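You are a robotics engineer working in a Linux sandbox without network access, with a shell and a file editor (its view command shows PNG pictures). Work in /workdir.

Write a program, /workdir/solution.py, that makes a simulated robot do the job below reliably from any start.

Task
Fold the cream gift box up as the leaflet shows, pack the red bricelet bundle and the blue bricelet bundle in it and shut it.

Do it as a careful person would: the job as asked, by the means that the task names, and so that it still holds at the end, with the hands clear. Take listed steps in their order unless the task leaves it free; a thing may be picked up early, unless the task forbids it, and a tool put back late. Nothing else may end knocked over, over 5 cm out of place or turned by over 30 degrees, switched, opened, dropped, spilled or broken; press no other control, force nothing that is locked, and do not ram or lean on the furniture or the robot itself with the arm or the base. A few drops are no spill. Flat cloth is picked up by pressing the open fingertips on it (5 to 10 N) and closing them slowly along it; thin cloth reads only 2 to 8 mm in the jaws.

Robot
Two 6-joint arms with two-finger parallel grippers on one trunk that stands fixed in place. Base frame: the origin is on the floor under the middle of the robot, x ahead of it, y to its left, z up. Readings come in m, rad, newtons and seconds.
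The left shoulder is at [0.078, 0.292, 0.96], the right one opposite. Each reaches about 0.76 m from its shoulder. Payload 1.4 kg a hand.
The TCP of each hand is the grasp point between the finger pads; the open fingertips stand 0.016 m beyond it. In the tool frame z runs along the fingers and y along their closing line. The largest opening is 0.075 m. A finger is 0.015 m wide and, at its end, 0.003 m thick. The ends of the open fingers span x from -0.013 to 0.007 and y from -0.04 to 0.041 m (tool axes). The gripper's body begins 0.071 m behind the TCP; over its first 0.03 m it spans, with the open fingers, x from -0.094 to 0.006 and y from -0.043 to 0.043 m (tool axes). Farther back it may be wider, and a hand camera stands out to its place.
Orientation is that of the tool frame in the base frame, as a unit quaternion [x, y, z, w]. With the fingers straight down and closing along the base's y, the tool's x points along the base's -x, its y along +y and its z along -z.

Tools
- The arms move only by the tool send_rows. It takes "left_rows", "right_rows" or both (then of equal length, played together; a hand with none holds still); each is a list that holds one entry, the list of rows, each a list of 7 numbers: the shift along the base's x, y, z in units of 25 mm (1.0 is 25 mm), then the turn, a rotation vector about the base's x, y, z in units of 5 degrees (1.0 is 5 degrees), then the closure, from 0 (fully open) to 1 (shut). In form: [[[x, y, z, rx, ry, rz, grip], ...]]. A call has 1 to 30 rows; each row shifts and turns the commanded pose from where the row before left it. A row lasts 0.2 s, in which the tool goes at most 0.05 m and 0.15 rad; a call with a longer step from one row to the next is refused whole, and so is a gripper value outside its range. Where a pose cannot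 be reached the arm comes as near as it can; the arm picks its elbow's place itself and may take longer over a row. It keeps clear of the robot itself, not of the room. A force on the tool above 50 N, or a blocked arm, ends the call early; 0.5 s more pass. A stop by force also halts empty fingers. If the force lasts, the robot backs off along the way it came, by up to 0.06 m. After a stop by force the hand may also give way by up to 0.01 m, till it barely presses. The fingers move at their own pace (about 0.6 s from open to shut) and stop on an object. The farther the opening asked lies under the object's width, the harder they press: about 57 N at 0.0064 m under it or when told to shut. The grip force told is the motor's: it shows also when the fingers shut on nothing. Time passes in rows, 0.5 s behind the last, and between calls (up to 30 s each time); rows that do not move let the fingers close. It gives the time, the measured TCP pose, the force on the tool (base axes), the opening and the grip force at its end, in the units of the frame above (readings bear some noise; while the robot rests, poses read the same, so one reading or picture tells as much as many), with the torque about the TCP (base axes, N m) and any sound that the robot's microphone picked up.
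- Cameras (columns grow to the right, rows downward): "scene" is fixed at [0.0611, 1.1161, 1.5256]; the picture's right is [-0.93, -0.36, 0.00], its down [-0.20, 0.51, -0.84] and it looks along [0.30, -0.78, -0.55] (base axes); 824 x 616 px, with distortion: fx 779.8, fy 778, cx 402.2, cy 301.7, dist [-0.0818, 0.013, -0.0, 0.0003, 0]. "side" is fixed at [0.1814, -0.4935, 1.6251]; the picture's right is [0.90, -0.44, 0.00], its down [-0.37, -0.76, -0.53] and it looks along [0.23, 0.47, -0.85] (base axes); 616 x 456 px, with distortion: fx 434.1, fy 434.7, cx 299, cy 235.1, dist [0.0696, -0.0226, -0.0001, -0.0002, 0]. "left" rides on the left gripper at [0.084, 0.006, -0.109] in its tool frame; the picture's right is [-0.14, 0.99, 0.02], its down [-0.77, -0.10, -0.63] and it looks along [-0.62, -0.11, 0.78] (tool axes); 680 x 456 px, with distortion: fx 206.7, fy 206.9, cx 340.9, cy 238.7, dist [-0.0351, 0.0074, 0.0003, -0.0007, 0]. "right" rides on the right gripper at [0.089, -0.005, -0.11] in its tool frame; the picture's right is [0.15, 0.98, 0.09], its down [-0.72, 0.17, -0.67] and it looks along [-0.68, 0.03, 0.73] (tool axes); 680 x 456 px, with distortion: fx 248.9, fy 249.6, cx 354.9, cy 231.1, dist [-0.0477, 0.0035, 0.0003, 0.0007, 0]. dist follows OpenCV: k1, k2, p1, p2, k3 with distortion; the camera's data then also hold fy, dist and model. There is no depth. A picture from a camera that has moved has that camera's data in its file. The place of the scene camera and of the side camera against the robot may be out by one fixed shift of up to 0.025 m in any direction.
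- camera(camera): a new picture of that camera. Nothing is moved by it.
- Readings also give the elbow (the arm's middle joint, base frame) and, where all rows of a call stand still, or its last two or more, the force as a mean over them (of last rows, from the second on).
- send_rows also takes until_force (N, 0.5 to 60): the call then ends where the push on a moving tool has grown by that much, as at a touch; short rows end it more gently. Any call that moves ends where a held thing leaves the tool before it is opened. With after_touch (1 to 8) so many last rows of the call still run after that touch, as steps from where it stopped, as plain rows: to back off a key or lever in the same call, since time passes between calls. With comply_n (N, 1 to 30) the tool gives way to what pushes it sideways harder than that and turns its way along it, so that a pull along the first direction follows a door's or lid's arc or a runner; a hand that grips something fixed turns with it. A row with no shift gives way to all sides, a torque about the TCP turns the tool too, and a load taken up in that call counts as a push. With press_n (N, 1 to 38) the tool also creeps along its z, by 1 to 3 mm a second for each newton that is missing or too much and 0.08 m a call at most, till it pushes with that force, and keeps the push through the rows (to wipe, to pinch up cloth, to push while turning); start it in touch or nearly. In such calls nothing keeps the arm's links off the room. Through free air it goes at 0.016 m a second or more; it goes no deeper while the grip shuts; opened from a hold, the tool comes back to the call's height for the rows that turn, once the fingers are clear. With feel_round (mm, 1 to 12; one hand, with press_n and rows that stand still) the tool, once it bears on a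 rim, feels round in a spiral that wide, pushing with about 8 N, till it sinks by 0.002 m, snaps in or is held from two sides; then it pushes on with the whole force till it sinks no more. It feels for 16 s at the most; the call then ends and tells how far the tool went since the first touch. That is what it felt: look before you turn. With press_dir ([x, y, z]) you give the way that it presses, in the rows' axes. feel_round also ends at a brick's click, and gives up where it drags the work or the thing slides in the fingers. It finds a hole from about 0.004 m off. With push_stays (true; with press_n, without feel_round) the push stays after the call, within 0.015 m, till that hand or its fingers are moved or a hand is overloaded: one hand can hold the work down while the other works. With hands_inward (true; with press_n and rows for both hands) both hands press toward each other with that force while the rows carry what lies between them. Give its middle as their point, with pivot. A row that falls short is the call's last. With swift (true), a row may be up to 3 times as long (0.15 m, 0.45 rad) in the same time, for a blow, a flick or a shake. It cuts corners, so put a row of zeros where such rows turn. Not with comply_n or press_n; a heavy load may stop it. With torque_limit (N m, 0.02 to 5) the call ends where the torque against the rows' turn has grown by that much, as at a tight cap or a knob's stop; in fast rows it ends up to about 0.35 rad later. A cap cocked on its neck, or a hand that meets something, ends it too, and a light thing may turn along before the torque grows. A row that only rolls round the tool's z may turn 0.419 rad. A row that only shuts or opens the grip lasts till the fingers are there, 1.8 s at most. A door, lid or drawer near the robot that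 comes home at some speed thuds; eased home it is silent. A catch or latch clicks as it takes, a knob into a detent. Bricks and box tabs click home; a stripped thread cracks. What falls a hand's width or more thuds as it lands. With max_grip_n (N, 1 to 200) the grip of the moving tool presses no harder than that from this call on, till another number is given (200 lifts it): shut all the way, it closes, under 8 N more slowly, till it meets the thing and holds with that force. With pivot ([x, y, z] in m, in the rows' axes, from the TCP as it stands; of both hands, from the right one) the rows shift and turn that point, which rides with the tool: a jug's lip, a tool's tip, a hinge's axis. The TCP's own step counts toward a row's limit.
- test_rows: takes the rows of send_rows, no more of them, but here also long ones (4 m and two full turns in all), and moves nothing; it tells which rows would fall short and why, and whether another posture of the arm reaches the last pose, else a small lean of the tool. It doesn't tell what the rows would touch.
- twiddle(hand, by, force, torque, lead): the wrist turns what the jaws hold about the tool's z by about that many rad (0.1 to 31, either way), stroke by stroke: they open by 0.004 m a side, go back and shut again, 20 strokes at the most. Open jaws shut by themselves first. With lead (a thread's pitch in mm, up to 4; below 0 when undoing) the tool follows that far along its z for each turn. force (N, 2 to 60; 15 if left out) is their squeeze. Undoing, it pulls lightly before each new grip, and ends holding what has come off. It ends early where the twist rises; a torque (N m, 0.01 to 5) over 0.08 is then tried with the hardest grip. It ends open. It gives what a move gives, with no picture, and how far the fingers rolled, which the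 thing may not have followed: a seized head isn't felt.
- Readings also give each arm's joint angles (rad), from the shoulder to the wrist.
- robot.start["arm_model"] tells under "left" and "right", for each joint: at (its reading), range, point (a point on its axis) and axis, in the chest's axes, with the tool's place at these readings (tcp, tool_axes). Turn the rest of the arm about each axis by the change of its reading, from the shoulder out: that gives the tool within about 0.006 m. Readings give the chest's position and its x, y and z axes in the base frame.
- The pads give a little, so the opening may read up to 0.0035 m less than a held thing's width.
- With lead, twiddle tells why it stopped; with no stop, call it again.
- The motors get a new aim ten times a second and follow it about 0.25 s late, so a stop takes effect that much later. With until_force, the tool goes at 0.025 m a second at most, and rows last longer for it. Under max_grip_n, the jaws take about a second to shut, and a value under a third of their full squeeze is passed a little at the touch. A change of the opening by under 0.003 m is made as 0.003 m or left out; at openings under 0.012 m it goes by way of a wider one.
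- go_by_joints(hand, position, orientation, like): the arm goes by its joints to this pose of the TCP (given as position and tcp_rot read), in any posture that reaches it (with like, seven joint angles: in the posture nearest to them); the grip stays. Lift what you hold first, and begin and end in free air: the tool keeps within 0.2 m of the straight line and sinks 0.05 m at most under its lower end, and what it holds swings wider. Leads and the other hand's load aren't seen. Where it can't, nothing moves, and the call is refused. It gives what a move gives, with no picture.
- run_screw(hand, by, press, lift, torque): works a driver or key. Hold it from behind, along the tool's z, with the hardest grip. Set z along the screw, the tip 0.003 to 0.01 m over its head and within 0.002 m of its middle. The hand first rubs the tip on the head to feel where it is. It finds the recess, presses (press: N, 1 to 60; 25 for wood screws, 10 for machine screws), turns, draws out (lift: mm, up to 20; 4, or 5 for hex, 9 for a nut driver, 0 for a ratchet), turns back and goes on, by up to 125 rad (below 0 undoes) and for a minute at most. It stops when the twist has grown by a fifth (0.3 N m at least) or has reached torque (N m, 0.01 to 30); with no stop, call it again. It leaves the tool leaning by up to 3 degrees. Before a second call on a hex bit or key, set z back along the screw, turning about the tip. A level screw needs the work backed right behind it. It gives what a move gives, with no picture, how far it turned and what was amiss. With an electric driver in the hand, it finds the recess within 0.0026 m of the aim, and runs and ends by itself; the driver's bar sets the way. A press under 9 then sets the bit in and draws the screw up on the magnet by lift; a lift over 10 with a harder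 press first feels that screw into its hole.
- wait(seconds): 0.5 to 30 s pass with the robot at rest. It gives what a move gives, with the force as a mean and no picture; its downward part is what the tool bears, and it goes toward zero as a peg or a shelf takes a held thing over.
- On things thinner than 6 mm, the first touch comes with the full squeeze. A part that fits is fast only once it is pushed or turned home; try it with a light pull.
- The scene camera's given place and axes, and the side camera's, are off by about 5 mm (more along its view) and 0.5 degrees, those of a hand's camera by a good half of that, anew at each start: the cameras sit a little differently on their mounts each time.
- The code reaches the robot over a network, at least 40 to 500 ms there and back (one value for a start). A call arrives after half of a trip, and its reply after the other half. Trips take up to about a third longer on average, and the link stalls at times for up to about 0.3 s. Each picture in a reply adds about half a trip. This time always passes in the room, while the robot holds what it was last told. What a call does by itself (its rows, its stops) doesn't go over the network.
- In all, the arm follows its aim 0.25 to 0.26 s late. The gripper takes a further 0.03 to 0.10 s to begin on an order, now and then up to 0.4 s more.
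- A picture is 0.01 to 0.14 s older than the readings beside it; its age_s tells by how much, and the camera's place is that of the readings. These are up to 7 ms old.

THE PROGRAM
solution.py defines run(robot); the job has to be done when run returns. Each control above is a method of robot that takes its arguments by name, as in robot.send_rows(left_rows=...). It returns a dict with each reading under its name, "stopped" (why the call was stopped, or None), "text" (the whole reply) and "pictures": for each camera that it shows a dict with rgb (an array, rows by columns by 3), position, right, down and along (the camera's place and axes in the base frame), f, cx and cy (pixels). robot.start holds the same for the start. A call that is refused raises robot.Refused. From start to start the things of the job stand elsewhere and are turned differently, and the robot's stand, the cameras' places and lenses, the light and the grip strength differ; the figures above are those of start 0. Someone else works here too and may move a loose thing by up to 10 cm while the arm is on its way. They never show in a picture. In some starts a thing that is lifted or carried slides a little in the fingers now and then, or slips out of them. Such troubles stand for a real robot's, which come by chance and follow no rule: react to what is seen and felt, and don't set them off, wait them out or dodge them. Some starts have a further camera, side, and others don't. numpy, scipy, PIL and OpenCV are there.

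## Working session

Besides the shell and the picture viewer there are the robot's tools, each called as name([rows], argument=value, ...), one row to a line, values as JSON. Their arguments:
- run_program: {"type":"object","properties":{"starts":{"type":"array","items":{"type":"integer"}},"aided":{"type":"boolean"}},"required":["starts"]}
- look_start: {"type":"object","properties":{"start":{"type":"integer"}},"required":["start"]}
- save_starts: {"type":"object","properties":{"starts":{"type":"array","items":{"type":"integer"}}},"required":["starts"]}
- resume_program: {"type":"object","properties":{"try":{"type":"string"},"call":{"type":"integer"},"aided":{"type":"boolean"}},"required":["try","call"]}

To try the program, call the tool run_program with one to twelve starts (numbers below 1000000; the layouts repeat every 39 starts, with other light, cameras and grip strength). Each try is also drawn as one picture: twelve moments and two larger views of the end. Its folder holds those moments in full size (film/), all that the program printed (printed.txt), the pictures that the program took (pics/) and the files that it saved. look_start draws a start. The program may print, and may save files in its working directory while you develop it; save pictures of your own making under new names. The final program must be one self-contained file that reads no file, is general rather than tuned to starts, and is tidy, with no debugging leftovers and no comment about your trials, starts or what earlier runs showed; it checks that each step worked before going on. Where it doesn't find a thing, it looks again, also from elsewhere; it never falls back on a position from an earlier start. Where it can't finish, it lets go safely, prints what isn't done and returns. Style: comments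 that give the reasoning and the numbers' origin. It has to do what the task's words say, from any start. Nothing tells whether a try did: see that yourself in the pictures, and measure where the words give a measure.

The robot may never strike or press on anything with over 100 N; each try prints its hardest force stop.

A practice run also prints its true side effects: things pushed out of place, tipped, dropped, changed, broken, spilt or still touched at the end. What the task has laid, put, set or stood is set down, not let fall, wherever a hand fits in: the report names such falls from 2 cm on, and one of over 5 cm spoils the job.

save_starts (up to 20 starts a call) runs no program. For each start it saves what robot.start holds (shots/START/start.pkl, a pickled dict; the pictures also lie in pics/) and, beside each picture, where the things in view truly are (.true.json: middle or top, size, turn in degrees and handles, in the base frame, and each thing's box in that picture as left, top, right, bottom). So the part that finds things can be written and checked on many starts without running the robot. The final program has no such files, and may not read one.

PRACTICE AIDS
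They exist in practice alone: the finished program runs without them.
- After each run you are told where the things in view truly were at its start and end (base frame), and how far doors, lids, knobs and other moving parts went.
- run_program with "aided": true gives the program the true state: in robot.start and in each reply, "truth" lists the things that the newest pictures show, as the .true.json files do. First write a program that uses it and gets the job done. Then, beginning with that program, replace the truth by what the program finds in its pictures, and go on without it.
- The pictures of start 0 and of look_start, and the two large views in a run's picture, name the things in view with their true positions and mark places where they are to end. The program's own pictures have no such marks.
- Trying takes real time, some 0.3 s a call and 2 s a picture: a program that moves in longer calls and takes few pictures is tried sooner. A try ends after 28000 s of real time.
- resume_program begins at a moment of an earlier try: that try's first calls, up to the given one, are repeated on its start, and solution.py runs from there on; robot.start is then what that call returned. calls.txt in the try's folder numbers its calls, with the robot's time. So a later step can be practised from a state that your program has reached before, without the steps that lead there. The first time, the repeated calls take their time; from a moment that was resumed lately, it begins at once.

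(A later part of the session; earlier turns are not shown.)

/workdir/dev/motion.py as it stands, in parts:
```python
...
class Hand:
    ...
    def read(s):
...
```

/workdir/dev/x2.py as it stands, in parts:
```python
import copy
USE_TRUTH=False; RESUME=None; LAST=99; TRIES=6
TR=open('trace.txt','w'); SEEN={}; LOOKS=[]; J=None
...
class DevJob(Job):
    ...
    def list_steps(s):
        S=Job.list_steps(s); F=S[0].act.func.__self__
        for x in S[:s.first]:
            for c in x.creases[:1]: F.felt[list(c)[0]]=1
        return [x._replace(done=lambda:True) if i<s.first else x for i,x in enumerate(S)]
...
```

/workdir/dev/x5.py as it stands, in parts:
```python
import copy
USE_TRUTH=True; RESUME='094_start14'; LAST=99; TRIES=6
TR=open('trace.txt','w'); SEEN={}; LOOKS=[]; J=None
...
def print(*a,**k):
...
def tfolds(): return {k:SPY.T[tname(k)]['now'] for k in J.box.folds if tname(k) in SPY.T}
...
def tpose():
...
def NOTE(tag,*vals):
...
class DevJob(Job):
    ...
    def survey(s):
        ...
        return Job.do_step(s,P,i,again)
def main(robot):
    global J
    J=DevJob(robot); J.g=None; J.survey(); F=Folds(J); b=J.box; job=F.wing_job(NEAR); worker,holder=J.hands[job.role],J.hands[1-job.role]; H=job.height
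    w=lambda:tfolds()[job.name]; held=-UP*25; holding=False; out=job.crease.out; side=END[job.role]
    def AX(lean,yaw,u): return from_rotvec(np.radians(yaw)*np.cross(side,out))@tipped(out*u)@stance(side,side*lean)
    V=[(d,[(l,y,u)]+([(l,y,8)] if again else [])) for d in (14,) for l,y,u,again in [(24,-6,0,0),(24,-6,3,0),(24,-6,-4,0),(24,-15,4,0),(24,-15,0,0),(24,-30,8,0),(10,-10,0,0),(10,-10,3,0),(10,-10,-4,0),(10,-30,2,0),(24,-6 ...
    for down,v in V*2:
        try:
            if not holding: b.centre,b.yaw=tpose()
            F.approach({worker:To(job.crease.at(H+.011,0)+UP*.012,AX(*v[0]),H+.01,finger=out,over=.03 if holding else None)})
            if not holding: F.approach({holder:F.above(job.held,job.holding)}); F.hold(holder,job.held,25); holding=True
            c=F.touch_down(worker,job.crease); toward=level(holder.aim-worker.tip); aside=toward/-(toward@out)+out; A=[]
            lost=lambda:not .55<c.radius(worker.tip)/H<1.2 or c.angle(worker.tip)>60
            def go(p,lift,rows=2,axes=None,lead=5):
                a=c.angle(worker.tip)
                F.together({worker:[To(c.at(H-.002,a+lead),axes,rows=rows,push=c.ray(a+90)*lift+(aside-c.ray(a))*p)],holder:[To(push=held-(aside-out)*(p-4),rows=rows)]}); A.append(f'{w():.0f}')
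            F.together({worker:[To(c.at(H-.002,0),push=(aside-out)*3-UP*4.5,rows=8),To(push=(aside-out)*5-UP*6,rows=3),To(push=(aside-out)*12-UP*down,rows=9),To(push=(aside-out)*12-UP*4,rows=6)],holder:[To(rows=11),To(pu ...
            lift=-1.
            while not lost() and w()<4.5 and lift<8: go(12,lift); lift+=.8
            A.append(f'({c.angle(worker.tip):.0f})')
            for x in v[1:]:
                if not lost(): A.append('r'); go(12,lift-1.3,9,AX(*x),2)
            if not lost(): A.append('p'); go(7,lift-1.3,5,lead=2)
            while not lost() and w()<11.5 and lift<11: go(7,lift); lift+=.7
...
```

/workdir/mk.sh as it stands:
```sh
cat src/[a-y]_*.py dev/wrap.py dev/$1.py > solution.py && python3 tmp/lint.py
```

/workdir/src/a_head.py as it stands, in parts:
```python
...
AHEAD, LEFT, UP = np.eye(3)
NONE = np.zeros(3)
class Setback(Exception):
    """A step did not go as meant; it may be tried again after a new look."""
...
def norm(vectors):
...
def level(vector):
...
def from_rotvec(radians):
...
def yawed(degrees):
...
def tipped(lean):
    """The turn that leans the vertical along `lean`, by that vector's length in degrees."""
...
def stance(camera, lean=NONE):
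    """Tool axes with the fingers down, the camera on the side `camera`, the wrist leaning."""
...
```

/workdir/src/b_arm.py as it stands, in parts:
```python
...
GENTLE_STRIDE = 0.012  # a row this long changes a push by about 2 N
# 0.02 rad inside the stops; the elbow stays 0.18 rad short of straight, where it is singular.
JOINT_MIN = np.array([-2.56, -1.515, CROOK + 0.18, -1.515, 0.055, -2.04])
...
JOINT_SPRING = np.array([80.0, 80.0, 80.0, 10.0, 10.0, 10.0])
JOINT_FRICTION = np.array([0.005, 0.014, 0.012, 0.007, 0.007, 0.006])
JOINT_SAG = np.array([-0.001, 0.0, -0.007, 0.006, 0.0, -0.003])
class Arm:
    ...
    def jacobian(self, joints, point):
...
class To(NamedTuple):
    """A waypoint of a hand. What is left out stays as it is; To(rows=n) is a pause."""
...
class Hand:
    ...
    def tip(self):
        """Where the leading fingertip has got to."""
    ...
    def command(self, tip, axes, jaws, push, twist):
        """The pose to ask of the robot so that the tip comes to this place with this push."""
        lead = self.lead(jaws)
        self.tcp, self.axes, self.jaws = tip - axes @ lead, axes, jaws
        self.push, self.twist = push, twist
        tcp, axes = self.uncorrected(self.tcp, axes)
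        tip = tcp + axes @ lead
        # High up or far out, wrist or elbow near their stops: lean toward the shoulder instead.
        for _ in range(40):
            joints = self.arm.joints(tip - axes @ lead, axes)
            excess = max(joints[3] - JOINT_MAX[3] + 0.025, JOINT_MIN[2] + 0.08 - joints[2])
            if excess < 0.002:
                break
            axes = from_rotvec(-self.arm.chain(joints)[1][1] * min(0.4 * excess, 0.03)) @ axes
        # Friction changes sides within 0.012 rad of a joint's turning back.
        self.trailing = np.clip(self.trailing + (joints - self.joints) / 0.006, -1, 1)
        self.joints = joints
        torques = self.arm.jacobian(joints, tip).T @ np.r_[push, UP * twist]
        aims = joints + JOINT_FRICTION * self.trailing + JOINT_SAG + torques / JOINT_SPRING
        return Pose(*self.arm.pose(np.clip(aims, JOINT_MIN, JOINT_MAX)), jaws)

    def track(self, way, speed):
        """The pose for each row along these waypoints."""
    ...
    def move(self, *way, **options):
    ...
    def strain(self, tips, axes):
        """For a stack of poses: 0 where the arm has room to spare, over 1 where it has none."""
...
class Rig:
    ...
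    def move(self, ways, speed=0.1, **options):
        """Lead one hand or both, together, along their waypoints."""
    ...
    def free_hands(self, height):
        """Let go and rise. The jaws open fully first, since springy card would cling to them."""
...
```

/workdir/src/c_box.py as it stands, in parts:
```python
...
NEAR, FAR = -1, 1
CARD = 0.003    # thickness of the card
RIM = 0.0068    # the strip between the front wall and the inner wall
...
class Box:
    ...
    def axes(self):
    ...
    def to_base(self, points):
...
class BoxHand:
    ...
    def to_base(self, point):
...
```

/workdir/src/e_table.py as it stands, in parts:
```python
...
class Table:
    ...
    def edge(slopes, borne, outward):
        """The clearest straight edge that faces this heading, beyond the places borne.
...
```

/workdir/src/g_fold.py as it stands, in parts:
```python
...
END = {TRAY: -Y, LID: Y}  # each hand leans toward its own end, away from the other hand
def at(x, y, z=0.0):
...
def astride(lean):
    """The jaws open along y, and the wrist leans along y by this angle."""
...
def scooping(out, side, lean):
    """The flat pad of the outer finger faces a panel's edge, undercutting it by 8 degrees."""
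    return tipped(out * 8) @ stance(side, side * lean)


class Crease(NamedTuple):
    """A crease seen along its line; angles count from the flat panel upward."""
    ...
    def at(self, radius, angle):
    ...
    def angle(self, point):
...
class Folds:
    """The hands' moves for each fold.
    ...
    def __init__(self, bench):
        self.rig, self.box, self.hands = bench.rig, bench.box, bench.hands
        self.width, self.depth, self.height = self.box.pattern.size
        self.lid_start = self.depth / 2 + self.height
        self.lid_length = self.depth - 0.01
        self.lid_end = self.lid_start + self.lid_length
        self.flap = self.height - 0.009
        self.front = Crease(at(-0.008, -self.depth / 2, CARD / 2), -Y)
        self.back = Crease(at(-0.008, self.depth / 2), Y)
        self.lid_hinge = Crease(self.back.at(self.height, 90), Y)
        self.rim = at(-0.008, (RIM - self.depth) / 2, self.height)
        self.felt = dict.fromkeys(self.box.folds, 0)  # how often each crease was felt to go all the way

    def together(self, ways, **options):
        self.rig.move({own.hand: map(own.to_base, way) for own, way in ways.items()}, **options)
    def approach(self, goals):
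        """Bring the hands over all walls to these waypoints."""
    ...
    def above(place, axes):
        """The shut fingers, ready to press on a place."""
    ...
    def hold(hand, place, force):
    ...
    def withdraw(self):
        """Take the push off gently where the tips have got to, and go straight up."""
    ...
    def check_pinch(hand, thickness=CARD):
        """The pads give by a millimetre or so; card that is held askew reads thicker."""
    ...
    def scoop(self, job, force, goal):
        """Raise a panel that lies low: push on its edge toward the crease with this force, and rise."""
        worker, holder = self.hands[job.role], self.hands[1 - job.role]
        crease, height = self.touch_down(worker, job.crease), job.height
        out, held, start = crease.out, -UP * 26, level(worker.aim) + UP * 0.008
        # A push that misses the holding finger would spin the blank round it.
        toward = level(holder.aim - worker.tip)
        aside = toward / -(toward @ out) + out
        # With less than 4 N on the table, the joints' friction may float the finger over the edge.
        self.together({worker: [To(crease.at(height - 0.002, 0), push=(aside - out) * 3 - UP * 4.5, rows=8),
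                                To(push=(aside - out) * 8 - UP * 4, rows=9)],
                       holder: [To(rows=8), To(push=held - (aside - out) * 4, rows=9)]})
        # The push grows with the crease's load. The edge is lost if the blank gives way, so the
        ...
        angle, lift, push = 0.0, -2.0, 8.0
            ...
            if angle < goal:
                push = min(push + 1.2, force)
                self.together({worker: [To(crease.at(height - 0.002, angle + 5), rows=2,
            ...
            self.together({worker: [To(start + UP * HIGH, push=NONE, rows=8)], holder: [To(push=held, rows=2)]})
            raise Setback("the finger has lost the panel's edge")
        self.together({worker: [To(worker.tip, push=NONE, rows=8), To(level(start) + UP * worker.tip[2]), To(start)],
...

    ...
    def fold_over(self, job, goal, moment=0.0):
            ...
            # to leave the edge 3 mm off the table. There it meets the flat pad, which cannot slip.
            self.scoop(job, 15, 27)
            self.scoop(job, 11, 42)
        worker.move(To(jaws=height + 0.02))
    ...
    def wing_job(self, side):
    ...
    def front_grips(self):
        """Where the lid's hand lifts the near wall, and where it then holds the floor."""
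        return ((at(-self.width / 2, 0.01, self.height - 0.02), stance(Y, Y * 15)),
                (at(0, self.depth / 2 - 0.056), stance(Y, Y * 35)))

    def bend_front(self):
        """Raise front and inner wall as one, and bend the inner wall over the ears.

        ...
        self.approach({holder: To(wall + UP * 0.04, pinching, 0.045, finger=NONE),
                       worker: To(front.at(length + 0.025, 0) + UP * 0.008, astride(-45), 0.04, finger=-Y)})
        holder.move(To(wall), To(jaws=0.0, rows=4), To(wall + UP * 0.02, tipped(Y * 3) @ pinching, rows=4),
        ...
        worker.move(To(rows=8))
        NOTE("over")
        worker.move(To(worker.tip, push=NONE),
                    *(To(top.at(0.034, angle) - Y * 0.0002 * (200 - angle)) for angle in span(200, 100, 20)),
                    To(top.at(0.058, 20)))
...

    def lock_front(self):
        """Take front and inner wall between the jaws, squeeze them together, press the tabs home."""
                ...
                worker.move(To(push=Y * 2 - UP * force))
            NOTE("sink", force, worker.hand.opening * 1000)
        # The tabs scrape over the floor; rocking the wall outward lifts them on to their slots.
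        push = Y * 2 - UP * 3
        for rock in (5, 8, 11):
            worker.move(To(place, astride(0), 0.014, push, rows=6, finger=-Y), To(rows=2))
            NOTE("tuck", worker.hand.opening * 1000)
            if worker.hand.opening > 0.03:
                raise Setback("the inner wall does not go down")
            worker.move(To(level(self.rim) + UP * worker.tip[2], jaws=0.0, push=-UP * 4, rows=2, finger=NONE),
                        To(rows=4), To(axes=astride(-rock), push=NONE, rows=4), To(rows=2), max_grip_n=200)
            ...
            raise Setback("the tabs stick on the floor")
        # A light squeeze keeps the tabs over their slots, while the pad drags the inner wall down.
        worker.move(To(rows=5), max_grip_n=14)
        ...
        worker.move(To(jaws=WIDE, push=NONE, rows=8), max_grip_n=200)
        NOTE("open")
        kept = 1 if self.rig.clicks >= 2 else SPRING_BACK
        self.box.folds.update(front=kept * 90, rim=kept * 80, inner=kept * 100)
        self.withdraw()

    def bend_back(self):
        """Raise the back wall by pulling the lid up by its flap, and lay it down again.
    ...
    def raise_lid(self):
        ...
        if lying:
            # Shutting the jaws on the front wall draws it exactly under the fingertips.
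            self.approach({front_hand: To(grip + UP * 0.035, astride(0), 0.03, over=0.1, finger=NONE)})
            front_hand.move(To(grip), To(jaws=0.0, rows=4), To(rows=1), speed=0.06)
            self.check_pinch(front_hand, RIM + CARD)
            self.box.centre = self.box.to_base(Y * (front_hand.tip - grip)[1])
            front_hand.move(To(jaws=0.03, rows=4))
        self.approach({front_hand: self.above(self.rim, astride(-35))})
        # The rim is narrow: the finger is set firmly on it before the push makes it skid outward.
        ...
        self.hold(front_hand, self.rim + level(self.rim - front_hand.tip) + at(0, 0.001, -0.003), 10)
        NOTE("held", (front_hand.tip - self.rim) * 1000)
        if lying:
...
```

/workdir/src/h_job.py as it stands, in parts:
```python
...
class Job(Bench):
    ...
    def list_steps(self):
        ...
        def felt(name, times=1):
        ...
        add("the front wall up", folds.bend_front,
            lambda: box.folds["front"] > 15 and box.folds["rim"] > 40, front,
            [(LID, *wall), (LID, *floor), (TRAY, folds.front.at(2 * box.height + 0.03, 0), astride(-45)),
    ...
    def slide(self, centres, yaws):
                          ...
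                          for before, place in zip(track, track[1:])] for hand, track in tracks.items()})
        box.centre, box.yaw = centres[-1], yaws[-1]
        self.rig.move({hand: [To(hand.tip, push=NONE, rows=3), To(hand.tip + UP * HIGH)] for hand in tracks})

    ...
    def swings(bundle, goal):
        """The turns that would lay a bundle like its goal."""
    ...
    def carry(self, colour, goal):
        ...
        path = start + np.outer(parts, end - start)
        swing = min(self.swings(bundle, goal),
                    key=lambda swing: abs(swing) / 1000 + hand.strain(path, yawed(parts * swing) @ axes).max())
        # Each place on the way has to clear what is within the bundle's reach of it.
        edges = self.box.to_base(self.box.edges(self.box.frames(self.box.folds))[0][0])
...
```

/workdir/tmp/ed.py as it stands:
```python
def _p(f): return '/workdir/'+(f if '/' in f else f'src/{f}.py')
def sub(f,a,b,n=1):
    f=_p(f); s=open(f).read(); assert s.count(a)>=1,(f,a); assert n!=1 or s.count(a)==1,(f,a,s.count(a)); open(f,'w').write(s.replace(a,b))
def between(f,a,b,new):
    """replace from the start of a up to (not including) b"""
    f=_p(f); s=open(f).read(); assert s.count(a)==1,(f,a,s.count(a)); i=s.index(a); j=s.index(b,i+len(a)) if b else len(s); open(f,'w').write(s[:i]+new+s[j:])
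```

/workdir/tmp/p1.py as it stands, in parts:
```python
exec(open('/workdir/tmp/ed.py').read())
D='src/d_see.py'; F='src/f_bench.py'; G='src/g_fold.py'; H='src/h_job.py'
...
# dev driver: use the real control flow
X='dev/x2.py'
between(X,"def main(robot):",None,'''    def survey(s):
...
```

```bash
cd /workdir && python3 - <<'E'
exec(open('/workdir/tmp/ed.py').read())
sub('h_job','''        swing = min(self.swings(bundle, goal),
                    key=lambda swing: abs(swing) / 1000 + hand.strain(path, yawed(parts * swing) @ axes).max())
''','''        strains = {swing: hand.strain(path, yawed(parts * swing) @ axes) for swing in self.swings(bundle, goal)}
        swing = min(strains, key=lambda swing: abs(swing) / 1000 + strains[swing].max() + 3 * strains[swing][-1])
''')
sub('b_arm','''        torques = self.arm.jacobian(joints, tip).T @ np.r_[push, UP * twist]
        aims = joints + JOINT_FRICTION * self.trailing + JOINT_SAG + torques / JOINT_SPRING
''','''        jacobian = self.arm.jacobian(joints, tip)
        winding = jacobian.T @ np.r_[push, UP * twist] / JOINT_SPRING
        winding *= MOST_LEAD / max(MOST_LEAD, norm(jacobian[:3] @ winding))
        aims = joints + JOINT_FRICTION * self.trailing + JOINT_SAG + winding
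''')
sub('b_arm','''# 0.02 rad inside the stops''','''MOST_LEAD = 0.225      # of the aim over the tool; at 0.24 m the robot takes the arm for blocked
# 0.02 rad inside the stops''')
E
sed -n '/== 6/,/== 8/p' runs/094_start34/trace.txt | cut -c1-150; grep -h -A9 "== 6" runs/09[24]_start{5,8,27,29,24,3,37}/trace.txt 2>/dev/null | grep -E "up \||over|front~" | cut -c1-120
```

```text
== 6 the front wall up #308
#311 tilt 2 | nW=88 | d1,-4,-1 t4 | -7,-201,8 -75,10,42
#316 up  | front=89 rim=6 inner=6 | d2,1,0 | -5,-73,78 1,32,-6
#337 over  | rim=34 inner=11 nFE=96 fFE=96 | d2,2,0 | -6,-49,66 -1,31,-6
#346 look q0.35 433,-145,1 front~24 rim~42 | front=52 rim=18 inner=2 nFE=94 fFE=93 | d0,-1,0
== 7 the inner wall's tabs home #346
#350 up  | front=91 | d0,-1,0 | -7,-81,35 -2,30,-5
#351 shut 46.2 | rim=8 inner=-4 | d0,-1,0 | -7,-79,46 -2,30,-5
#352 over 37 | rim=53 inner=9 fFE=96 | d0,-1,0 | -6,-72,46 -2,30,-5
#360 sink 24 34.4 | rim=72 inner=-11 fFE=93 | d0,-1,0 | -10,-71,37 -2,30,-6
  >> the inner wall's tabs home: stopped in row 5 (right hand): the force on the tool passed its limit at 50 N (the readings are from after the stop);
#364 fix step 1.95 | front=15 inner=1 nFE=89 | d-2,21,-1 | -13,-147,109 3,25,120
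#365 fix step 36 |  | d-2,21,-1 | -13,-147,109 2,44,113
#369 fix step 9.15 |  | d-2,21,-1 | 3,-92,144 4,205,147
#374 look q0.38 431,-122,0 |  | d0,-2,0
#378 up  | front=86 rim=76 | d0,-2,0 | -7,-82,44 -6,34,-5
#379 shut 37.8 | front=61 rim=99 | d0,-2,0 | -7,-74,50 -6,34,-5
#380 over 35 | rim=105 nW=90 nFE=91 | d0,-2,0 | -7,-72,42 -6,34,-5
#388 sink 24 31.9 | front=59 inner=7 nFE=96 | d0,-2,0 | -11,-74,36 -6,34,-5
#389 sink 24 25.8 |  | d0,-2,0 | -11,-75,34 -6,34,-5
#390 tuck 16 | fFE=96 | d0,-2,0 | -6,-74,41 -6,34,-5
#392 rock 0 | front=34 rim=110 nFE=94 fFE=88 | d0,-2,0 | -6,-78,48 -6,34,-5
#394 slip 14 | front=31 rim=117 | d0,-2,0 | -6,-77,43 -6,34,-5
#395 slip 22 | fFE=91 | d0,-2,0 | -7,-77,41 -6,34,-5
#396 slip 28 |  | d0,-2,0 | -9,-79,39 -6,34,-5
#397 slip 33 | fFE=93 | d0,-2,0 | -11,-80,35 -6,34,-5
#399 open  | rim=72 inner=2 | d0,-2,0 | -8,-79,36 -6,34,-5
#403 fix step 8.6 |  | d-1,-2,0 | 3,-94,147 3,201,146
#408 look q0.34 431,-121,0 |  | d-1,-3,0
  >> the inner wall's tabs home: not yet as it should be
#415 look q0.35 431,-120,0 |  | d-2,-4,-0
#419 up  | front=91 | d-2,-4,-0 | -12,-83,35 -6,33,-5
#420 shut 45.9 |  | d-2,-4,-0 | -9,-82,38 -6,33,-5
#421 over 37 | rim=97 inner=4 | d-2,-4,-0 | -9,-82,34 -6,33,-5
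#424 sink 9 31.6 | inner=24 | d-2,-4,-0 | -10,-83,24 -6,33,-5
#425 fix resume | inner=42 nFE=91 | d-2,-4,-0 | -9,-84,21 -2,27,2
#426 sink 9 24.1 | inner=49 fFE=90 | d-2,-4,-0 | -10,-83,15 -7,32,-5
#427 tuck 19.9 | inner=57 | d-2,-4,-0 | -9,-81,15 -7,32,-5
#429 rock 15.7 | rim=80 inner=84 | d-2,-4,-0 | -10,-76,17 -7,32,-5
#431 tuck 16.8 | rim=84 inner=78 | d-1,-4,-0 | -9,-81,17 -7,32,-5
#433 rock 10.4 | rim=69 inner=106 | d-1,-4,-0 | -10,-78,18 -7,32,-5
#435 tuck 15.4 | rim=78 inner=88 | d-1,-4,-0 | -9,-82,17 -7,32,-5
#437 rock 8.7 | rim=72 inner=108 | d-1,-4,-0 | -9,-79,17 -7,32,-5
#439 slip 14 | rim=75 inner=106 | d-1,-4,-0 | -10,-80,15 -7,32,-5
  >>    HEARD 440 click, click
#440 slip 22 | rim=80 inner=101 | d-1,-4,-0 | -10,-80,13 -7,32,-5
#442 open  |  | d-1,-4,-0 | -5,-76,11 -7,32,-5
#446 fix step 1.45 |  | d-1,-4,-0 | -2,-91,139 -1,201,140
#447 fix step 2.17 |  | d-1,-4,-0 | -2,-91,139 -2,220,137
#452 look q0.41 428,-125,-1 |  | d2,1,1
== 8 the back wall up #452
#423 over  | front=80 rim=93 inner=11 nW=90 | d-4,3,0 | -10,-54,51 -3,37,-1
#432 look q0.39 425,-164,1 front~48 rim~54 | front=48 rim=52 inner=1 | d0,2,0
#438 over 42.8 | front=90 rim=98 inner=11 | d0,2,0 | -12,-84,39 -7,40,-3
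#289 over  | front=74 rim=94 inner=14 nW=90 nFE=91 | d-1,-1,-0 | -8,-57,39 -8,37,-5
#297 look q0.41 400,-171,-1 front~48 rim~60 | front=51 rim=53 inner=1 | d0,-1,0
#303 over 36.7 | rim=91 inner=6 | d1,-2,0 | -7,-86,37 -7,36,-5
#424 over  | front=76 rim=92 inner=13 nW=90 nFE=90 | d-1,-2,-0 | -7,-61,49 -5,33,0
#433 look q0.40 404,-137,-2 front~50 rim~57 | front=51 rim=53 inner=2 | d-1,0,-1
#439 over 41.8 | rim=97 inner=8 | d-1,0,-1 | -7,-87,43 -4,33,0
#331 over  | front=80 rim=92 inner=13 nW=90 | d-1,-1,0 | -8,-53,48 0,39,-4
#339 look q0.40 430,-132,-1 front~48 rim~54 | front=50 rim=52 inner=2 nFE=89 | d2,0,1
#345 over 42.5 | rim=94 inner=7 | d3,-1,1 | -10,-91,44 -6,39,-4
#345 over  | front=86 rim=94 inner=11 nFE=89 | d0,1,0 | -5,-56,39 -2,41,-5
#354 look q0.44 449,-118,3 front~54 rim~48 | front=51 rim=52 inner=2 nW=89 fFE=89 | d0,2,0
#360 over 36.5 | rim=94 inner=10 | d0,2,0 | -5,-94,37 -3,41,-5
#677 over  | front=82 rim=94 inner=12 | d-1,-1,-0 | -11,-50,42 -5,42,-7
#685 look q0.41 385,-145,-1 front~52 rim~6 | front=51 rim=52 inner=1 nFE=89 fFE=91 | d2,0,0
#691 look q0.48 385,-145,-1 front~48 rim~60 |  | d1,0,-0
#330 over  | front=81 rim=94 inner=11 nW=90 | d-1,0,-0 | -8,-54,41 -9,40,-6
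#339 look q0.41 396,-153,8 front~48 rim~60 | front=51 rim=52 inner=1 nFE=91 | d-1,0,-0
#345 over 37.7 | rim=97 inner=10 | d-1,-1,-0 | -8,-86,34 -10,40,-5
```

```bash
cd /workdir && python3 tmp/lv2.py 094_start34 315 338 | sed -n '1,9p;22,24p' | cut -c1-150; python3 tmp/lv2.py 094_start8 322 331 | cut -c1-150; head -1 runs/094_start34/trace.txt;  head -1 runs/094_start8/trace.txt
```

```text
#315 t700 box 0,0,0 |r -8,-161,5 -9,-133,33 w40 F4,-4,-2 |l -1,30,-5 w0 F1,-1,23 | iw=3 wt=4 fw=9 lfe=94 rfe=93 ls=89 rs=91 lbe=93 rbe=93 
#316 t705 box 0,0,0 |r -7,-74,78 -7,-35,82 w40 F-3,-2,0 |l -1,30,-6 w0 F-1,0,23 | iw=6 wt=6 fw=89 
#317 t706 box 0,0,0 |r -7,-58,74 -8,-18,79 w40 F-5,-6,-1 |l -1,30,-6 w0 F0,0,24 | iw=12 wt=20 fw=91 lfe=96 rfe=96 
#318 t708 box 0,0,0 |r -7,-54,72 -7,-15,75 w39 F-3,-9,8 |l -1,30,-6 w0 F-1,1,24 | wt=26 
#319 t709 box 0,0,0 |r -8,-54,72 -8,-15,75 w39 F-4,-9,9 |l -1,30,-6 w0 F0,0,23 |  
#320 t710 box 0,0,0 |r -8,-54,72 -8,-15,75 w39 F-5,-9,10 |l -1,30,-6 w0 F0,1,23 |  
#321 t712 box 0,0,0 |r -8,-53,72 -8,-14,75 w39 F-4,-10,10 |l -1,30,-6 w0 F0,0,23 |  
#322 t713 box 0,0,0 |r -7,-53,71 -7,-14,75 w39 F-1,-10,12 |l -1,30,-6 w0 F-1,1,23 |  
#323 t714 box 0,0,0 |r -7,-52,71 -7,-13,74 w39 F-5,-11,14 |l -1,30,-6 w0 F0,1,24 |  
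#336 t731 box 0,1,0 |r -8,-51,66 -8,-13,70 w38 F0,-14,20 |l -3,28,-6 w0 F-2,3,24 |  
#337 t733 box 0,1,0 |r -8,-51,66 -8,-13,70 w39 F0,-12,19 |l -3,28,-6 w0 F0,2,24 |  
#338 t738 box 0,1,0 |r -9,-137,65 -9,-98,69 w40 F-1,0,2 |l -3,28,-5 w0 F0,2,24 | iw=2 wt=18 fw=52 lfe=94 rfe=93 
#322 t680 box 0,0,0 |r -11,-117,86 -10,-43,83 w75 F0,0,-2 |l 1,203,139 w0 F5,-5,1 | fw=90 wt=78 lfe=90 iw=101 ls=90 lbe=94 rfe=90 rs=91 rbe=92 
#323 t682 box 0,0,0 |r -2,-87,139 w0 F-4,1,-2 |l 1,203,139 w0 F5,-4,1 |  
#324 t683 box 0,0,0 |r -2,-87,139 w0 F-5,1,-1 |l 1,203,139 w0 F5,-4,1 |  
#325 t684 box 0,0,0 |r -2,-87,139 w0 F-6,1,-1 |l 0,222,136 w0 F1,-1,1 |  
#326 t684 box 0,0,0 |r 0,-105,138 w0 F3,1,1 |l 0,222,136 w0 F5,-4,1 |  
#330 t701 box 0,0,0 |r -2,-90,142 w0 F-2,0,-2 |l 0,222,136 w0 F5,-4,0 |  
#331 t702 box 0,0,0 |r -2,-90,142 w0 F-1,-1,-2 |l 3,200,147 w0 F0,0,0 |  
#69 survey 153,161,45 152,162 1,-1,0 2,-2,1 |  | d0,0,-0 | -38,-342,216 -154,397,169
#69 survey 165,171,46 166,172 1,-3,-1 0,1,0 |  | d0,0,1 | 21,-389,202 -42,391,173
```

```bash
cd /workdir && grep -H -E " sink (18|21|24)" runs/08[5-9]*/trace.txt runs/09*/trace.txt | cut -c6-130; grep -h " over " runs/08*/trace.txt runs/09[0-4]*/trace.txt | grep -v "over [0-9]" | awk -F'|' '{print $4}' | awk '{print $1}' | tr '\n' ' '; echo; sed -n '/== 2 /,/== 3/p' runs/094_start27/trace.txt | cut -c1-100;  sed -n '/== 12 /,/== 14/p' runs/094_start34/trace.txt | grep -E "look|==" | cut -c1-100
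```

```text
094_start34/trace.txt:#360 sink 24 34.4 | rim=72 inner=-11 fFE=93 | d0,-1,0 | -10,-71,37 -2,30,-6
094_start34/trace.txt:#388 sink 24 31.9 | front=59 inner=7 nFE=96 | d0,-2,0 | -11,-74,36 -6,34,-5
094_start34/trace.txt:#389 sink 24 25.8 |  | d0,-2,0 | -11,-75,34 -6,34,-5
094_start8/trace.txt:#349 sink 24 31.7 | rim=94 inner=85 | d0,-2,0 | -15,-82,34 -8,35,-5
094_start8/trace.txt:#350 sink 24 25.5 |  | d0,-2,0 | -14,-82,33 -8,35,-5
-6,-64,52 -5,-66,45 -9,-78,39 -8,-77,35 -11,-61,44 -15,-89,39 -14,-86,39 -7,-63,43 -7,-86,35 -8,-55,42 -8,-88,33 -11,-82,34 -11,-83,34 -10,-89,32 -10,-88,31 -9,-51,41 -6,-53,44 -6,-52,41 -9,-49,42 -13,-55,41 -10,-55,45 -6,-53,44 -5,-56,39 -11,-50,42 -8,-54,41 -8,-55,44 -7,-54,44 -7,-61,49 -8,-53,48 -6,-49,66 -10,-54,51 -8,-57,39 
== 2 a back ear in #222
#233 look q0.32 403,-130,-3 |  | d-1,0,0
#244 look q0.32 403,-133,-3 |  | d0,2,-0
#255 look q0.32 405,-132,-2 |  | d-2,1,-0
#266 look q0.32 404,-132,-2 |  | d-1,1,-0
#277 look q0.32 404,-133,-2 |  | d-1,1,-0
#288 look q0.32 404,-133,-2 |  | d0,0,-0
#299 look q0.33 405,-133,-2 |  | d-1,0,-1
#310 look q0.33 405,-133,-2 |  | d-1,0,-1
#321 look q0.32 405,-133,-2 |  | d-1,0,-1
#332 look q0.33 405,-133,-2 |  | d-1,0,-1
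#343 look q0.33 405,-134,-2 |  | d-1,1,-1
#349 twist  | back=-2 fBE=163 | d-1,1,-1 | 69,43,37 -1,218,-1
#358 look q0.33 405,-132,-2 | fBE=92 | d-1,-1,-1
== 3 a back ear in #358
== 12 the red bundle packed #667
#678 look q0.40 460,-20,0 |  | d1,1,0
#689 look q0.40 456,-8,-4 |  | d1,2,-0
#700 look q0.39 455,-7,-4 |  | d1,2,0
#711 look q0.39 453,-4,-5 |  | d1,2,0
#722 look q0.39 453,-3,-5 |  | d1,1,-1
#733 look q0.39 452,-3,-6 |  | d2,1,-0
#755 look q0.39 452,-3,-6 |  | d2,1,0
== 13 the blue bundle packed #755
#766 look q0.39 453,3,-6 |  | d1,-5,-0
#777 look q0.39 454,3,-5 |  | d0,-5,-1
#789 look q0.39 454,5,-5 |  | d0,-7,-1
#800 look q0.39 452,2,-6 |  | d0,-5,0
#811 look q0.39 452,3,-6 |  | d1,-6,0
#833 look q0.39 452,1,-6 |  | d1,-4,-0
== 14 the lid shut #833
```

```bash
cd /workdir && python3 tmp/lv2.py 094_start27 234 238 | cut -c1-110; python3 tmp/lv2.py 094_start27 245 249 | cut -c1-110; python3 tmp/lv2.py 094_start34 668 672 | cut -c1-110; python3 tmp/lv2.py 094_start34 690 694 | cut -c1-110;  python3 tmp/lv2.py 094_start34 767 771 | cut -c1-110; sed -n '/== 7 /,/== 8/p' runs/094_start8/trace.txt | cut -c1-110 | head -24
```

```text
#234 t491 box 0,0,0 |r 26,-99,142 w0 F-5,-1,-1 |l -13,199,15 w0 F0,1,2 | lbe=-41 ls=92 rbe=-39 rs=92 lfe=-41 r
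#235 t493 box 0,0,0 |r -14,8,16 w0 F-1,-2,3 |l -13,199,15 w0 F0,-1,1 |  
#236 t498 box 1,-1,0 |r -13,3,2 w0 F-6,2,6 |l -18,195,4 w0 F5,5,8 |  
#237 t501 box 1,-1,0 |r -12,6,90 w0 F1,1,-4 |l -16,196,91 w0 F-3,0,-2 |  
#238 t503 box 1,-1,0 |r 26,-99,141 w0 F-2,1,-1 |l -16,196,91 w0 F-1,0,-3 |  
#245 t512 box 0,0,0 |r 26,-100,141 w0 F-4,0,0 |l -16,199,16 w0 F-1,0,3 | lbe=-41 ls=92 rbe=-39 rs=92 lfe=-41 r
#246 t514 box 0,0,0 |r -14,8,15 w0 F0,-1,4 |l -16,199,16 w0 F0,0,2 |  
#247 t519 box 0,0,0 |r -14,3,2 w0 F-6,2,8 |l -18,195,4 w0 F6,3,5 |  
#248 t522 box 0,0,0 |r -13,5,89 w0 F0,0,-3 |l -14,193,92 w0 F0,-2,-3 |  
#249 t524 box 0,0,0 |r 27,-98,141 w0 F-6,-1,0 |l -14,193,92 w0 F0,-1,-3 |  
#668 t1380 box 0,0,0 |r -13,-93,141 w0 F-2,0,-2 |l -14,192,21 w0 F0,0,1 | iw=97 wt=82 llw=99 fw=89 lf=52 lfe=9
#669 t1382 box 0,0,0 |r -20,14,17 w0 F-2,-1,3 |l -14,192,21 w0 F1,-1,2 |  
#670 t1387 box 3,52,-8 |r -27,24,0 w0 F-3,-6,6 |l -2,213,0 w0 F-8,-1,5 | bw=0 
#671 t1390 box 2,53,-8 |r -28,19,86 w0 F-1,0,-2 |l 3,215,92 w0 F-1,0,-2 | bw=2 
#672 t1392 box 2,53,-8 |r -36,-73,140 w0 F-7,-2,0 |l 3,215,92 w0 F0,0,-3 |  
#690 t1422 box 0,0,0 |r -26,-89,141 w0 F-5,-3,-2 |l -17,187,22 w0 F-4,-1,2 | iw=97 wt=82 llw=99 fw=89 lf=52 lf
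#691 t1424 box 0,0,0 |r -22,7,16 w0 F0,0,2 |l -17,187,22 w0 F-1,-1,2 |  
#692 t1429 box 0,1,0 |r -24,8,0 w0 F5,-1,5 |l -14,194,-1 w0 F-6,-2,5 | bw=0 
#693 t1432 box 0,1,0 |r -24,5,86 w0 F-4,-2,-2 |l -10,196,93 w0 F0,0,-3 | bw=2 
#694 t1434 box 0,1,0 |r -25,-88,142 w0 F-9,-5,-2 |l -11,196,93 w0 F0,0,-2 |  
#767 t1573 box 0,0,0 |r -20,-91,142 w0 F-5,-3,-2 |l -18,194,21 w0 F-3,-1,2 | iw=97 wt=82 llw=99 fw=89 lf=52 lf
#768 t1576 box 0,0,0 |r -21,13,16 w0 F0,0,2 |l -18,194,21 w0 F0,0,2 |  
#769 t1581 box -1,0,0 |r -22,12,0 w0 F6,3,3 |l -11,192,0 w0 F-4,0,3 | bw=0 
#770 t1583 box -1,0,0 |r -25,10,86 w0 F2,0,-2 |l -9,195,93 w0 F1,-1,-3 |  
#771 t1585 box -1,0,0 |r -17,-90,141 w0 F-6,-3,-2 |l -9,195,93 w0 F-1,0,-2 | bw=2 
== 7 the inner wall's tabs home #297
#301 up  | front=90 | d1,-2,0 | -9,-86,36 -7,36,-5
#302 shut 45.8 |  | d1,-2,0 | -7,-85,39 -7,36,-5
#303 over 36.7 | rim=91 inner=6 | d1,-2,0 | -7,-86,37 -7,36,-5
#306 sink 9 31.2 | rim=99 inner=22 nFE=93 | d1,-2,0 | -8,-88,26 -7,36,-5
#308 fix resume | inner=35 | d2,-3,0 | -7,-89,24 -1,30,3
#310 sink 12 25.5 | inner=48 | d2,-3,0 | -8,-87,14 -8,34,-5
#311 tuck 19.2 | rim=96 inner=62 nFE=90 fFE=90 | d2,-3,0 | -8,-86,14 -8,34,-5
#313 rock 8.7 | rim=72 inner=108 | d1,-3,0 | -8,-84,14 -8,34,-5
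#315 slip 14 |  | d1,-3,0 | -8,-84,13 -8,34,-5
#316 slip 22 |  | d1,-3,0 | -9,-84,12 -8,34,-5
#317 slip 28 |  | d1,-3,0 | -11,-84,9 -8,34,-5
#318 slip 33 |  | d1,-3,0 | -13,-84,6 -8,34,-5
#320 open  | rim=78 inner=101 | d2,-3,0 | -10,-83,1 -8,34,-5
#324 fix step 1.72 |  | d1,-3,0 | -1,-90,139 1,200,139
#325 fix step 1.47 |  | d1,-3,0 | -1,-90,139 0,219,136
#329 look q0.33 400,-172,-1 |  | d1,-1,1
  >> the inner wall's tabs home: not yet as it should be
#335 look q0.32 400,-172,-1 |  | d0,-2,0
#339 up  |  | d0,-2,0 | -11,-86,42 -8,35,-5
#340 shut 37.6 | rim=80 inner=99 | d0,-2,0 | -11,-82,47 -8,35,-5
  >>    HEARD 341 click, click
#341 over 37.6 |  | d0,-2,0 | -10,-81,42 -8,35,-5
#349 sink 24 31.7 | rim=94 inner=85 | d0,-2,0 | -15,-82,34 -8,35,-5
```

```bash
cd /workdir && python3 - <<'E'
exec(open('/workdir/tmp/ed.py').read())
# front wall
sub('g_fold','''                (at(0, self.depth / 2 - 0.056), stance(Y, Y * 35)))''','''                (at(0, max(self.depth / 2 - 0.056, 0.114 - self.depth / 2)), stance(Y, Y * 37)))''')
sub('g_fold','''        """Where the lid's hand lifts the near wall, and where it then holds the floor."""
''','''        """Where the lid's hand lifts the near wall, and where it then holds the floor.

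        That is 56 mm clear of the back ears, unless the other hand needs the room.
        """
''')
sub('g_fold','astride(-45), 0.04, finger=-Y)})','astride(-45), 0.034, finger=-Y)})')
sub('g_fold','''        NOTE("over")
        worker.move(To(worker.tip, push=NONE),''','''        NOTE("over")
        self.felt["rim"] += top.angle(worker.tip) > 165
        worker.move(To(worker.tip, push=NONE),''')
sub('h_job','''lambda: box.folds["front"] > 15 and box.folds["rim"] > 40, front,''','''lambda: box.folds["front"] > 15 and folds.felt["rim"] >= (1 if box.folds["rim"] > 40 else 2), front,''')
sub('g_fold','''            NOTE("sink", force, worker.hand.opening * 1000)
''','''            NOTE("sink", force, worker.hand.opening * 1000)
            if worker.tip[2] > height + 0.007:
                raise Setback("the inner wall does not go down")
''')
sub('g_fold','''            if worker.hand.opening > 0.03:
                raise Setback("the inner wall does not go down")
''','''            if worker.hand.opening > 0.03:
                raise Setback("the inner wall does not come in")
''')
sub('g_fold','''        # A light squeeze keeps''','''        self.align_with_front(worker)
        # A light squeeze keeps''')
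sub('g_fold','''        NOTE("open")
''','''        NOTE("open")
        # Slippery pads only bring the tabs to their slots; a press on the rim does the rest.
        if self.rig.clicks < 2:
            self.press_rim(worker, 14)
            NOTE("rim")
''')
between('g_fold','''            # Shutting the jaws on the front wall draws''','''        NOTE("held"''','''            self.approach({front_hand: To(grip + UP * 0.035, astride(0), 0.03, over=0.1, finger=NONE)})
            front_hand.move(To(grip), To(jaws=0.0, rows=4), To(rows=1), speed=0.06)
            self.align_with_front(front_hand)
            front_hand.move(To(jaws=0.03, rows=4))
        self.press_rim(front_hand, 10)
''')
sub('g_fold','''    def lock_front(self):''','''    def align_with_front(self, hand):
        """Jaws that have shut on the doubled front wall have drawn it exactly between them."""
        self.check_pinch(hand, RIM + CARD)
        self.box.centre = self.box.to_base(Y * (hand.tip - self.rim)[1])

    def press_rim(self, hand, force):
        """The rim is narrow: the finger is set firmly on it before the push makes it skid outward."""
        self.approach({hand: self.above(self.rim, astride(-35))})
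        hand.move(To(self.rim + UP * 0.006), To(rows=1), speed=0.03)
        self.hold(hand, self.rim + level(self.rim - hand.tip) + at(0, 0.001, -0.003), force)

    def lock_front(self):''')
# slides
sub('h_job','''        box.centre, box.yaw = centres[-1], yaws[-1]
''','''        # The soft arms fall short by up to a centimetre: aim that much farther.
        for _ in range(3):
            self.rig.move({hand: [To(hand.aim + level(track[-1] - hand.tip), rows=2)] for hand, track in tracks.items()})
        box.centre, box.yaw = centres[-1], yaws[-1]
''')
s=open('dev/x5.py').read()
s=s[:s.index('def main(robot)')]+'''def main(robot):
    global J
    J=DevJob(robot); J.g=None; J.survey(); F=Folds(J); b=J.box; job=F.wing_job(NEAR); worker,holder=J.hands[job.role],J.hands[1-job.role]; H=job.height
    w=lambda:tfolds()[job.name]; out=job.crease.out; side=END[job.role]; A=[]
    def AX(lean,yaw,u): return from_rotvec(np.radians(yaw)*np.cross(side,out))@tipped(out*u)@stance(side,side*lean)
    tg=F.together
    def together(*a,**k): tg(*a,**k); A.append(f"{w():.0f}/{np.array(J.rig.reply[worker.hand.name+'_wrist_force'])@b.axes@out:.0f}")
    F.together=together
    for v,P in [((24,-10,8),17),((24,-10,8),19),((42,-10,8),19),((24,-10,8),21),((42,-10,8),22),((24,0,8),19),((24,0,4),18),((24,-10,4),18)]:
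        try:
            b.centre,b.yaw=tpose(); A.clear()
            F.approach({worker:To(job.crease.at(H+.011,0)+UP*.012,AX(*v),H+.01,finger=out),holder:F.above(job.held,job.holding)}); F.hold(holder,job.held,26)
            F.scoop(job,P,27); print(v,P,'OK',*A,file=TR); F.withdraw()
        except Setback as e: print(v,P,str(e)[-90:],*A,file=TR); J.rig.free_hands(.87)
        print('rest',w(),file=TR)
'''
open('dev/x6.py','w').write(s)
E
sh mk.sh x6 | grep -v attr
```

```text
(no output)
```

resume_program(try="094_start14", call=410, aided=true)

```text
start 14: the program ran to its end; ended at 1138 s after 120 calls; force stops 0; side effects: none; picture: runs/097_start14/film.png
truly, at the start (base frame, m): cream gift box middle [0.478, 0.112, 0.739], turned 14.0 degrees; bricelet bundle middle [0.663, -0.253, 0.75], turned 64.0 degrees; cream gift box inside top [0.478, 0.114, 0.74], turned 14.0 degrees; bricelet bundle middle [0.36, 0.529, 0.75], turned -3.0 degrees; cream gift box lid flap middle [0.397, 0.437, 0.739], turned to 0.0 degrees (shut 90.0, open 0.0); cream gift box left lid wing middle [0.324, 0.312, 0.739], turned to 0.0 degrees (shut 90.0, open 0.0); cream gift box lid middle [0.423, 0.333, 0.739], turned to 0.0 degrees (shut 90.0, open 0.0); cream gift box right lid wing middle [0.521, 0.361, 0.739], turned to 0.0 degrees (shut 90.0, open 0.0); cream gift box left back ear middle [0.342, 0.198, 0.739], turned to 0.0 degrees (shut 90.0, open 0.0)
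truly, at the end (base frame, m): cream gift box middle [0.412, -0.165, 0.739], turned 3.0 degrees; bricelet bundle middle [0.663, -0.253, 0.75], turned 64.0 degrees; cream gift box inside top [0.412, -0.163, 0.74], turned 3.0 degrees; bricelet bundle middle [0.36, 0.529, 0.75], turned -3.0 degrees; cream gift box left lid wing middle [0.299, 0.06, 0.758], turned to 18.4 degrees (shut 90.0, open 0.0); cream gift box lid middle [0.399, 0.062, 0.752], turned to -1.4 degrees (shut 90.0, open 0.0); cream gift box right lid wing middle [0.5, 0.071, 0.752], turned to 0.1 degrees (shut 90.0, open 0.0); cream gift box lid flap middle [0.394, 0.159, 0.777], turned to 53.4 degrees (shut 90.0, open 0.0); cream gift box back wall middle [0.405, -0.048, 0.742], turned to 6.1 degrees (shut 90.0, open 0.0); cream gift box right back ear middle [0.464, -0.075, 0.765], turned to 92.4 degrees (shut 90.0, open 0.0); cream gift box left back ear middle [0.35, -0.082, 0.765], turned to 92.8 degrees (shut 90.0, open 0.0); cream gift box right side middle [0.497, -0.16, 0.765], turned to 90.2 degrees (shut 90.0, open 0.0); cream gift box left side middle [0.326, -0.169, 0.765], turned to 90.2 degrees (shut 90.0, open 0.0); cream gift box wall top middle [0.416, -0.252, 0.791], turned to 80.5 degrees (shut 90.0, open 0.0); cream gift box inner wall middle [0.416, -0.248, 0.766], turned to 98.6 degrees (shut 90.0, open 0.0); cream gift box front wall middle [0.417, -0.255, 0.765], turned to 89.5 degrees (shut 90.0, open 0.0)
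truly, parts that move: cream gift box lid flap turns from 90 (shut) to 0 (open) degrees: 0 at the start, 0 to 53.6 on the way, 53.4 at the end; cream gift box left lid wing turns from 90 (shut) to 0 (open) degrees: 0 at the start, 0 to 38.1 on the way, 18.4 at the end; cream gift box lid turns from 90 (shut) to 0 (open) degrees: 0 at the start, -1.6 to 0 on the way, -1.4 at the end; cream gift box right lid wing turns from 90 (shut) to 0 (open) degrees: 0 at the start, 0 to 0.1 on the way, 0.1 at the end; cream gift box left back ear turns from 90 (shut) to 0 (open) degrees: 0 at the start, 0 to 92.9 on the way, 92.8 at the end; cream gift box wall top turns from 90 (shut) to 0 (open) degrees: 80.4 at the start, 80.4 to 80.5 on the way, 80.5 at the end; cream gift box inner wall turns from 90 (shut) to 0 (open) degrees: 98.7 at the start, 98.6 to 98.7 on the way, 98.6 at the end; cream gift box front wall turns from 90 (shut) to 0 (open) degrees: 89.5 at the start, 89.5 to 89.5 on the way, 89.5 at the end
```

```bash
cd /workdir && grep -v "^#" runs/097_start14/trace.txt | cut -c1-260; grep -c resume runs/097_start14/trace.txt
```

```text
(24, -10, 8) 17 the finger has lost the panel's edge 0/10 2/8 5/12 8/6 10/8 12/12 13/11 14/16 0/-2 0/-3
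rest 0.1
(24, -10, 8) 19 the finger has lost the panel's edge 0/12 0/8 4/11 5/11 8/13 9/9 10/17 13/12 14/15 0/2 0/0
rest 0.1
(42, -10, 8) 19 the finger has lost the panel's edge 0/9 0/10 3/10 5/11 8/9 10/15 12/16 14/15 15/18 17/18 2/-5 2/-6
rest 2.4
(24, -10, 8) 21 OK 2/11 4/7 7/10 10/13 12/12 14/15 17/16 18/15 21/16 22/17 27/20 9/-1
rest 9.4
(42, -10, 8) 22 OK 10/11 12/6 16/8 19/12 24/12 24/13 26/15 30/19 33/15 15/0
rest 14.6
(24, 0, 8) 19 OK 14/9 17/9 23/8 29/13 32/11 38/9 18/-2
rest 17.6
(24, 0, 4) 18 OK 13/8 19/10 26/10 34/10 18/-1
rest 17.5
(24, -10, 4) 18 OK 14/10 20/7 28/13 34/11 38/12 18/0
rest 18.4
0
```

```bash
cd /workdir && python3 - <<'E'
exec(open('/workdir/tmp/ed.py').read())
sub('g_fold','''    """The flat pad of the outer finger faces a panel's edge, undercutting it by 8 degrees."""
    return tipped(out * 8) @ stance(side, side * lean)''','''    """The flat pad of the outer finger faces a panel's edge, undercutting it by 8 degrees.

    The pad's lower corner goes first, so that the finger cannot ride up over the edge.
    """
    return from_rotvec(np.radians(0.3 * lean) * np.cross(out, side)) @ tipped(out * 8) @ stance(side, side * lean)''')
sub('g_fold','push = min(push + 1.2, force)','push = min(push + (force - 8) / 5, force)')
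sub('g_fold','''            raise Setback("the finger has lost''','''            self.slips += 1
            raise Setback("the finger has lost''')
sub('g_fold','''            self.scoop(job, 15, 27)
''','''            # Pads that have slipped need a harder push; with the hardest, the blank itself may.
            self.scoop(job, (16, 19, 22)[self.slips % 3], 27)
''')
sub('g_fold','''go all the way
''','''go all the way
        self.slips = 0                                # how often a finger has lost a panel's edge
''')
sub('dev/x2.py',"RESUME=None","RESUME='094_start14'")
sub('dev/x2.py',"F.felt[list(c)[0]]=1","F.felt[list(c)[0]]=F.felt[list(c)[-1]]=1")
E
sh mk.sh x2 | grep -v attr
```

```text
(no output)
```

resume_program(try="094_start14", call=410, aided=true)

```text
start 14: the program ran to its end; ended at 1427 s after 274 calls; force stops 0; side effects: none; picture: runs/098_start14/film.png
truly, at the start (base frame, m): cream gift box middle [0.478, 0.112, 0.739], turned 14.0 degrees; bricelet bundle middle [0.663, -0.253, 0.75], turned 64.0 degrees; cream gift box inside top [0.478, 0.114, 0.74], turned 14.0 degrees; bricelet bundle middle [0.36, 0.529, 0.75], turned -3.0 degrees; cream gift box lid flap middle [0.397, 0.437, 0.739], turned to 0.0 degrees (shut 90.0, open 0.0); cream gift box left lid wing middle [0.324, 0.312, 0.739], turned to 0.0 degrees (shut 90.0, open 0.0); cream gift box lid middle [0.423, 0.333, 0.739], turned to 0.0 degrees (shut 90.0, open 0.0); cream gift box right lid wing middle [0.521, 0.361, 0.739], turned to 0.0 degrees (shut 90.0, open 0.0); cream gift box left back ear middle [0.342, 0.198, 0.739], turned to 0.0 degrees (shut 90.0, open 0.0)
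truly, at the end (base frame, m): cream gift box middle [0.406, 0.003, 0.739], turned 3.0 degrees; bricelet bundle middle [0.814, -0.212, 0.75], turned 40.0 degrees; cream gift box inside top [0.406, 0.005, 0.74], turned 3.0 degrees; bricelet bundle middle [0.36, 0.529, 0.75], turned -3.0 degrees; apple middle [1.007, -0.367, 0.768], turned -100.0 degrees; cream gift box lid flap middle [0.391, 0.329, 0.756], turned to 53.2 degrees (shut 90.0, open 0.0); cream gift box left lid wing middle [0.317, 0.231, 0.759], turned to 96.9 degrees (shut 90.0, open 0.0); cream gift box lid middle [0.396, 0.231, 0.739], turned to -0.6 degrees (shut 90.0, open 0.0); cream gift box right lid wing middle [0.474, 0.238, 0.759], turned to 99.3 degrees (shut 90.0, open 0.0); cream gift box back wall middle [0.401, 0.12, 0.739], turned to 0.5 degrees (shut 90.0, open 0.0); cream gift box left back ear middle [0.345, 0.087, 0.765], turned to 92.7 degrees (shut 90.0, open 0.0); leaflet middle [0.799, 0.131, 0.87], turned -87.0 degrees; cream gift box right back ear middle [0.459, 0.092, 0.765], turned to 92.3 degrees (shut 90.0, open 0.0); cream gift box right side middle [0.491, 0.007, 0.765], turned to 90.3 degrees (shut 90.0, open 0.0); cream gift box wall top middle [0.41, -0.084, 0.791], turned to 80.4 degrees (shut 90.0, open 0.0); cream gift box front wall middle [0.41, -0.088, 0.765], turned to 89.5 degrees (shut 90.0, open 0.0)
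truly, parts that move: cream gift box lid flap turns from 90 (shut) to 0 (open) degrees: 0 at the start, 0 to 53.6 on the way, 53.2 at the end; cream gift box left lid wing turns from 90 (shut) to 0 (open) degrees: 0 at the start, 0 to 172 on the way, 96.9 at the end; cream gift box lid turns from 90 (shut) to 0 (open) degrees: 0 at the start, -1.3 to 0 on the way, -0.6 at the end; cream gift box right lid wing turns from 90 (shut) to 0 (open) degrees: 0 at the start, 0 to 172 on the way, 99.3 at the end; cream gift box left back ear turns from 90 (shut) to 0 (open) degrees: 0 at the start, 0 to 92.9 on the way, 92.7 at the end; cream gift box wall top turns from 90 (shut) to 0 (open) degrees: 80.4 at the start, 80.4 to 80.4 on the way, 80.4 at the end; cream gift box inner wall turns from 90 (shut) to 0 (open) degrees: 98.7 at the start, 98.6 to 98.7 on the way, 98.6 at the end; cream gift box front wall turns from 90 (shut) to 0 (open) degrees: 89.5 at the start, 89.5 to 89.5 on the way, 89.5 at the end
the lid's near wing in: the finger has lost the panel's edge
the red bundle packed: the red bundle could not be taken
the red bundle packed: stopped in row 18 (right hand): the arm was blocked (forearm on something outside); the commanded pose is now the measured one
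the red bundle packed: stopped in row 17 (right hand): the arm was blocked (forearm on something outside); the commanded pose is now the measured one
the red bundle packed: stopped in row 18 (right hand): the arm was blocked (forearm on something outside); the commanded pose is now the measured one
the red bundle packed: stopped in row 18 (right hand): the arm was blocked (forearm on something outside); the commanded pose is now the measured one
the red bundle packed: stopped in row 18 (right hand): the arm was blocked (forearm on something outside); the commanded pose is now the measured one
STOP at 12
```

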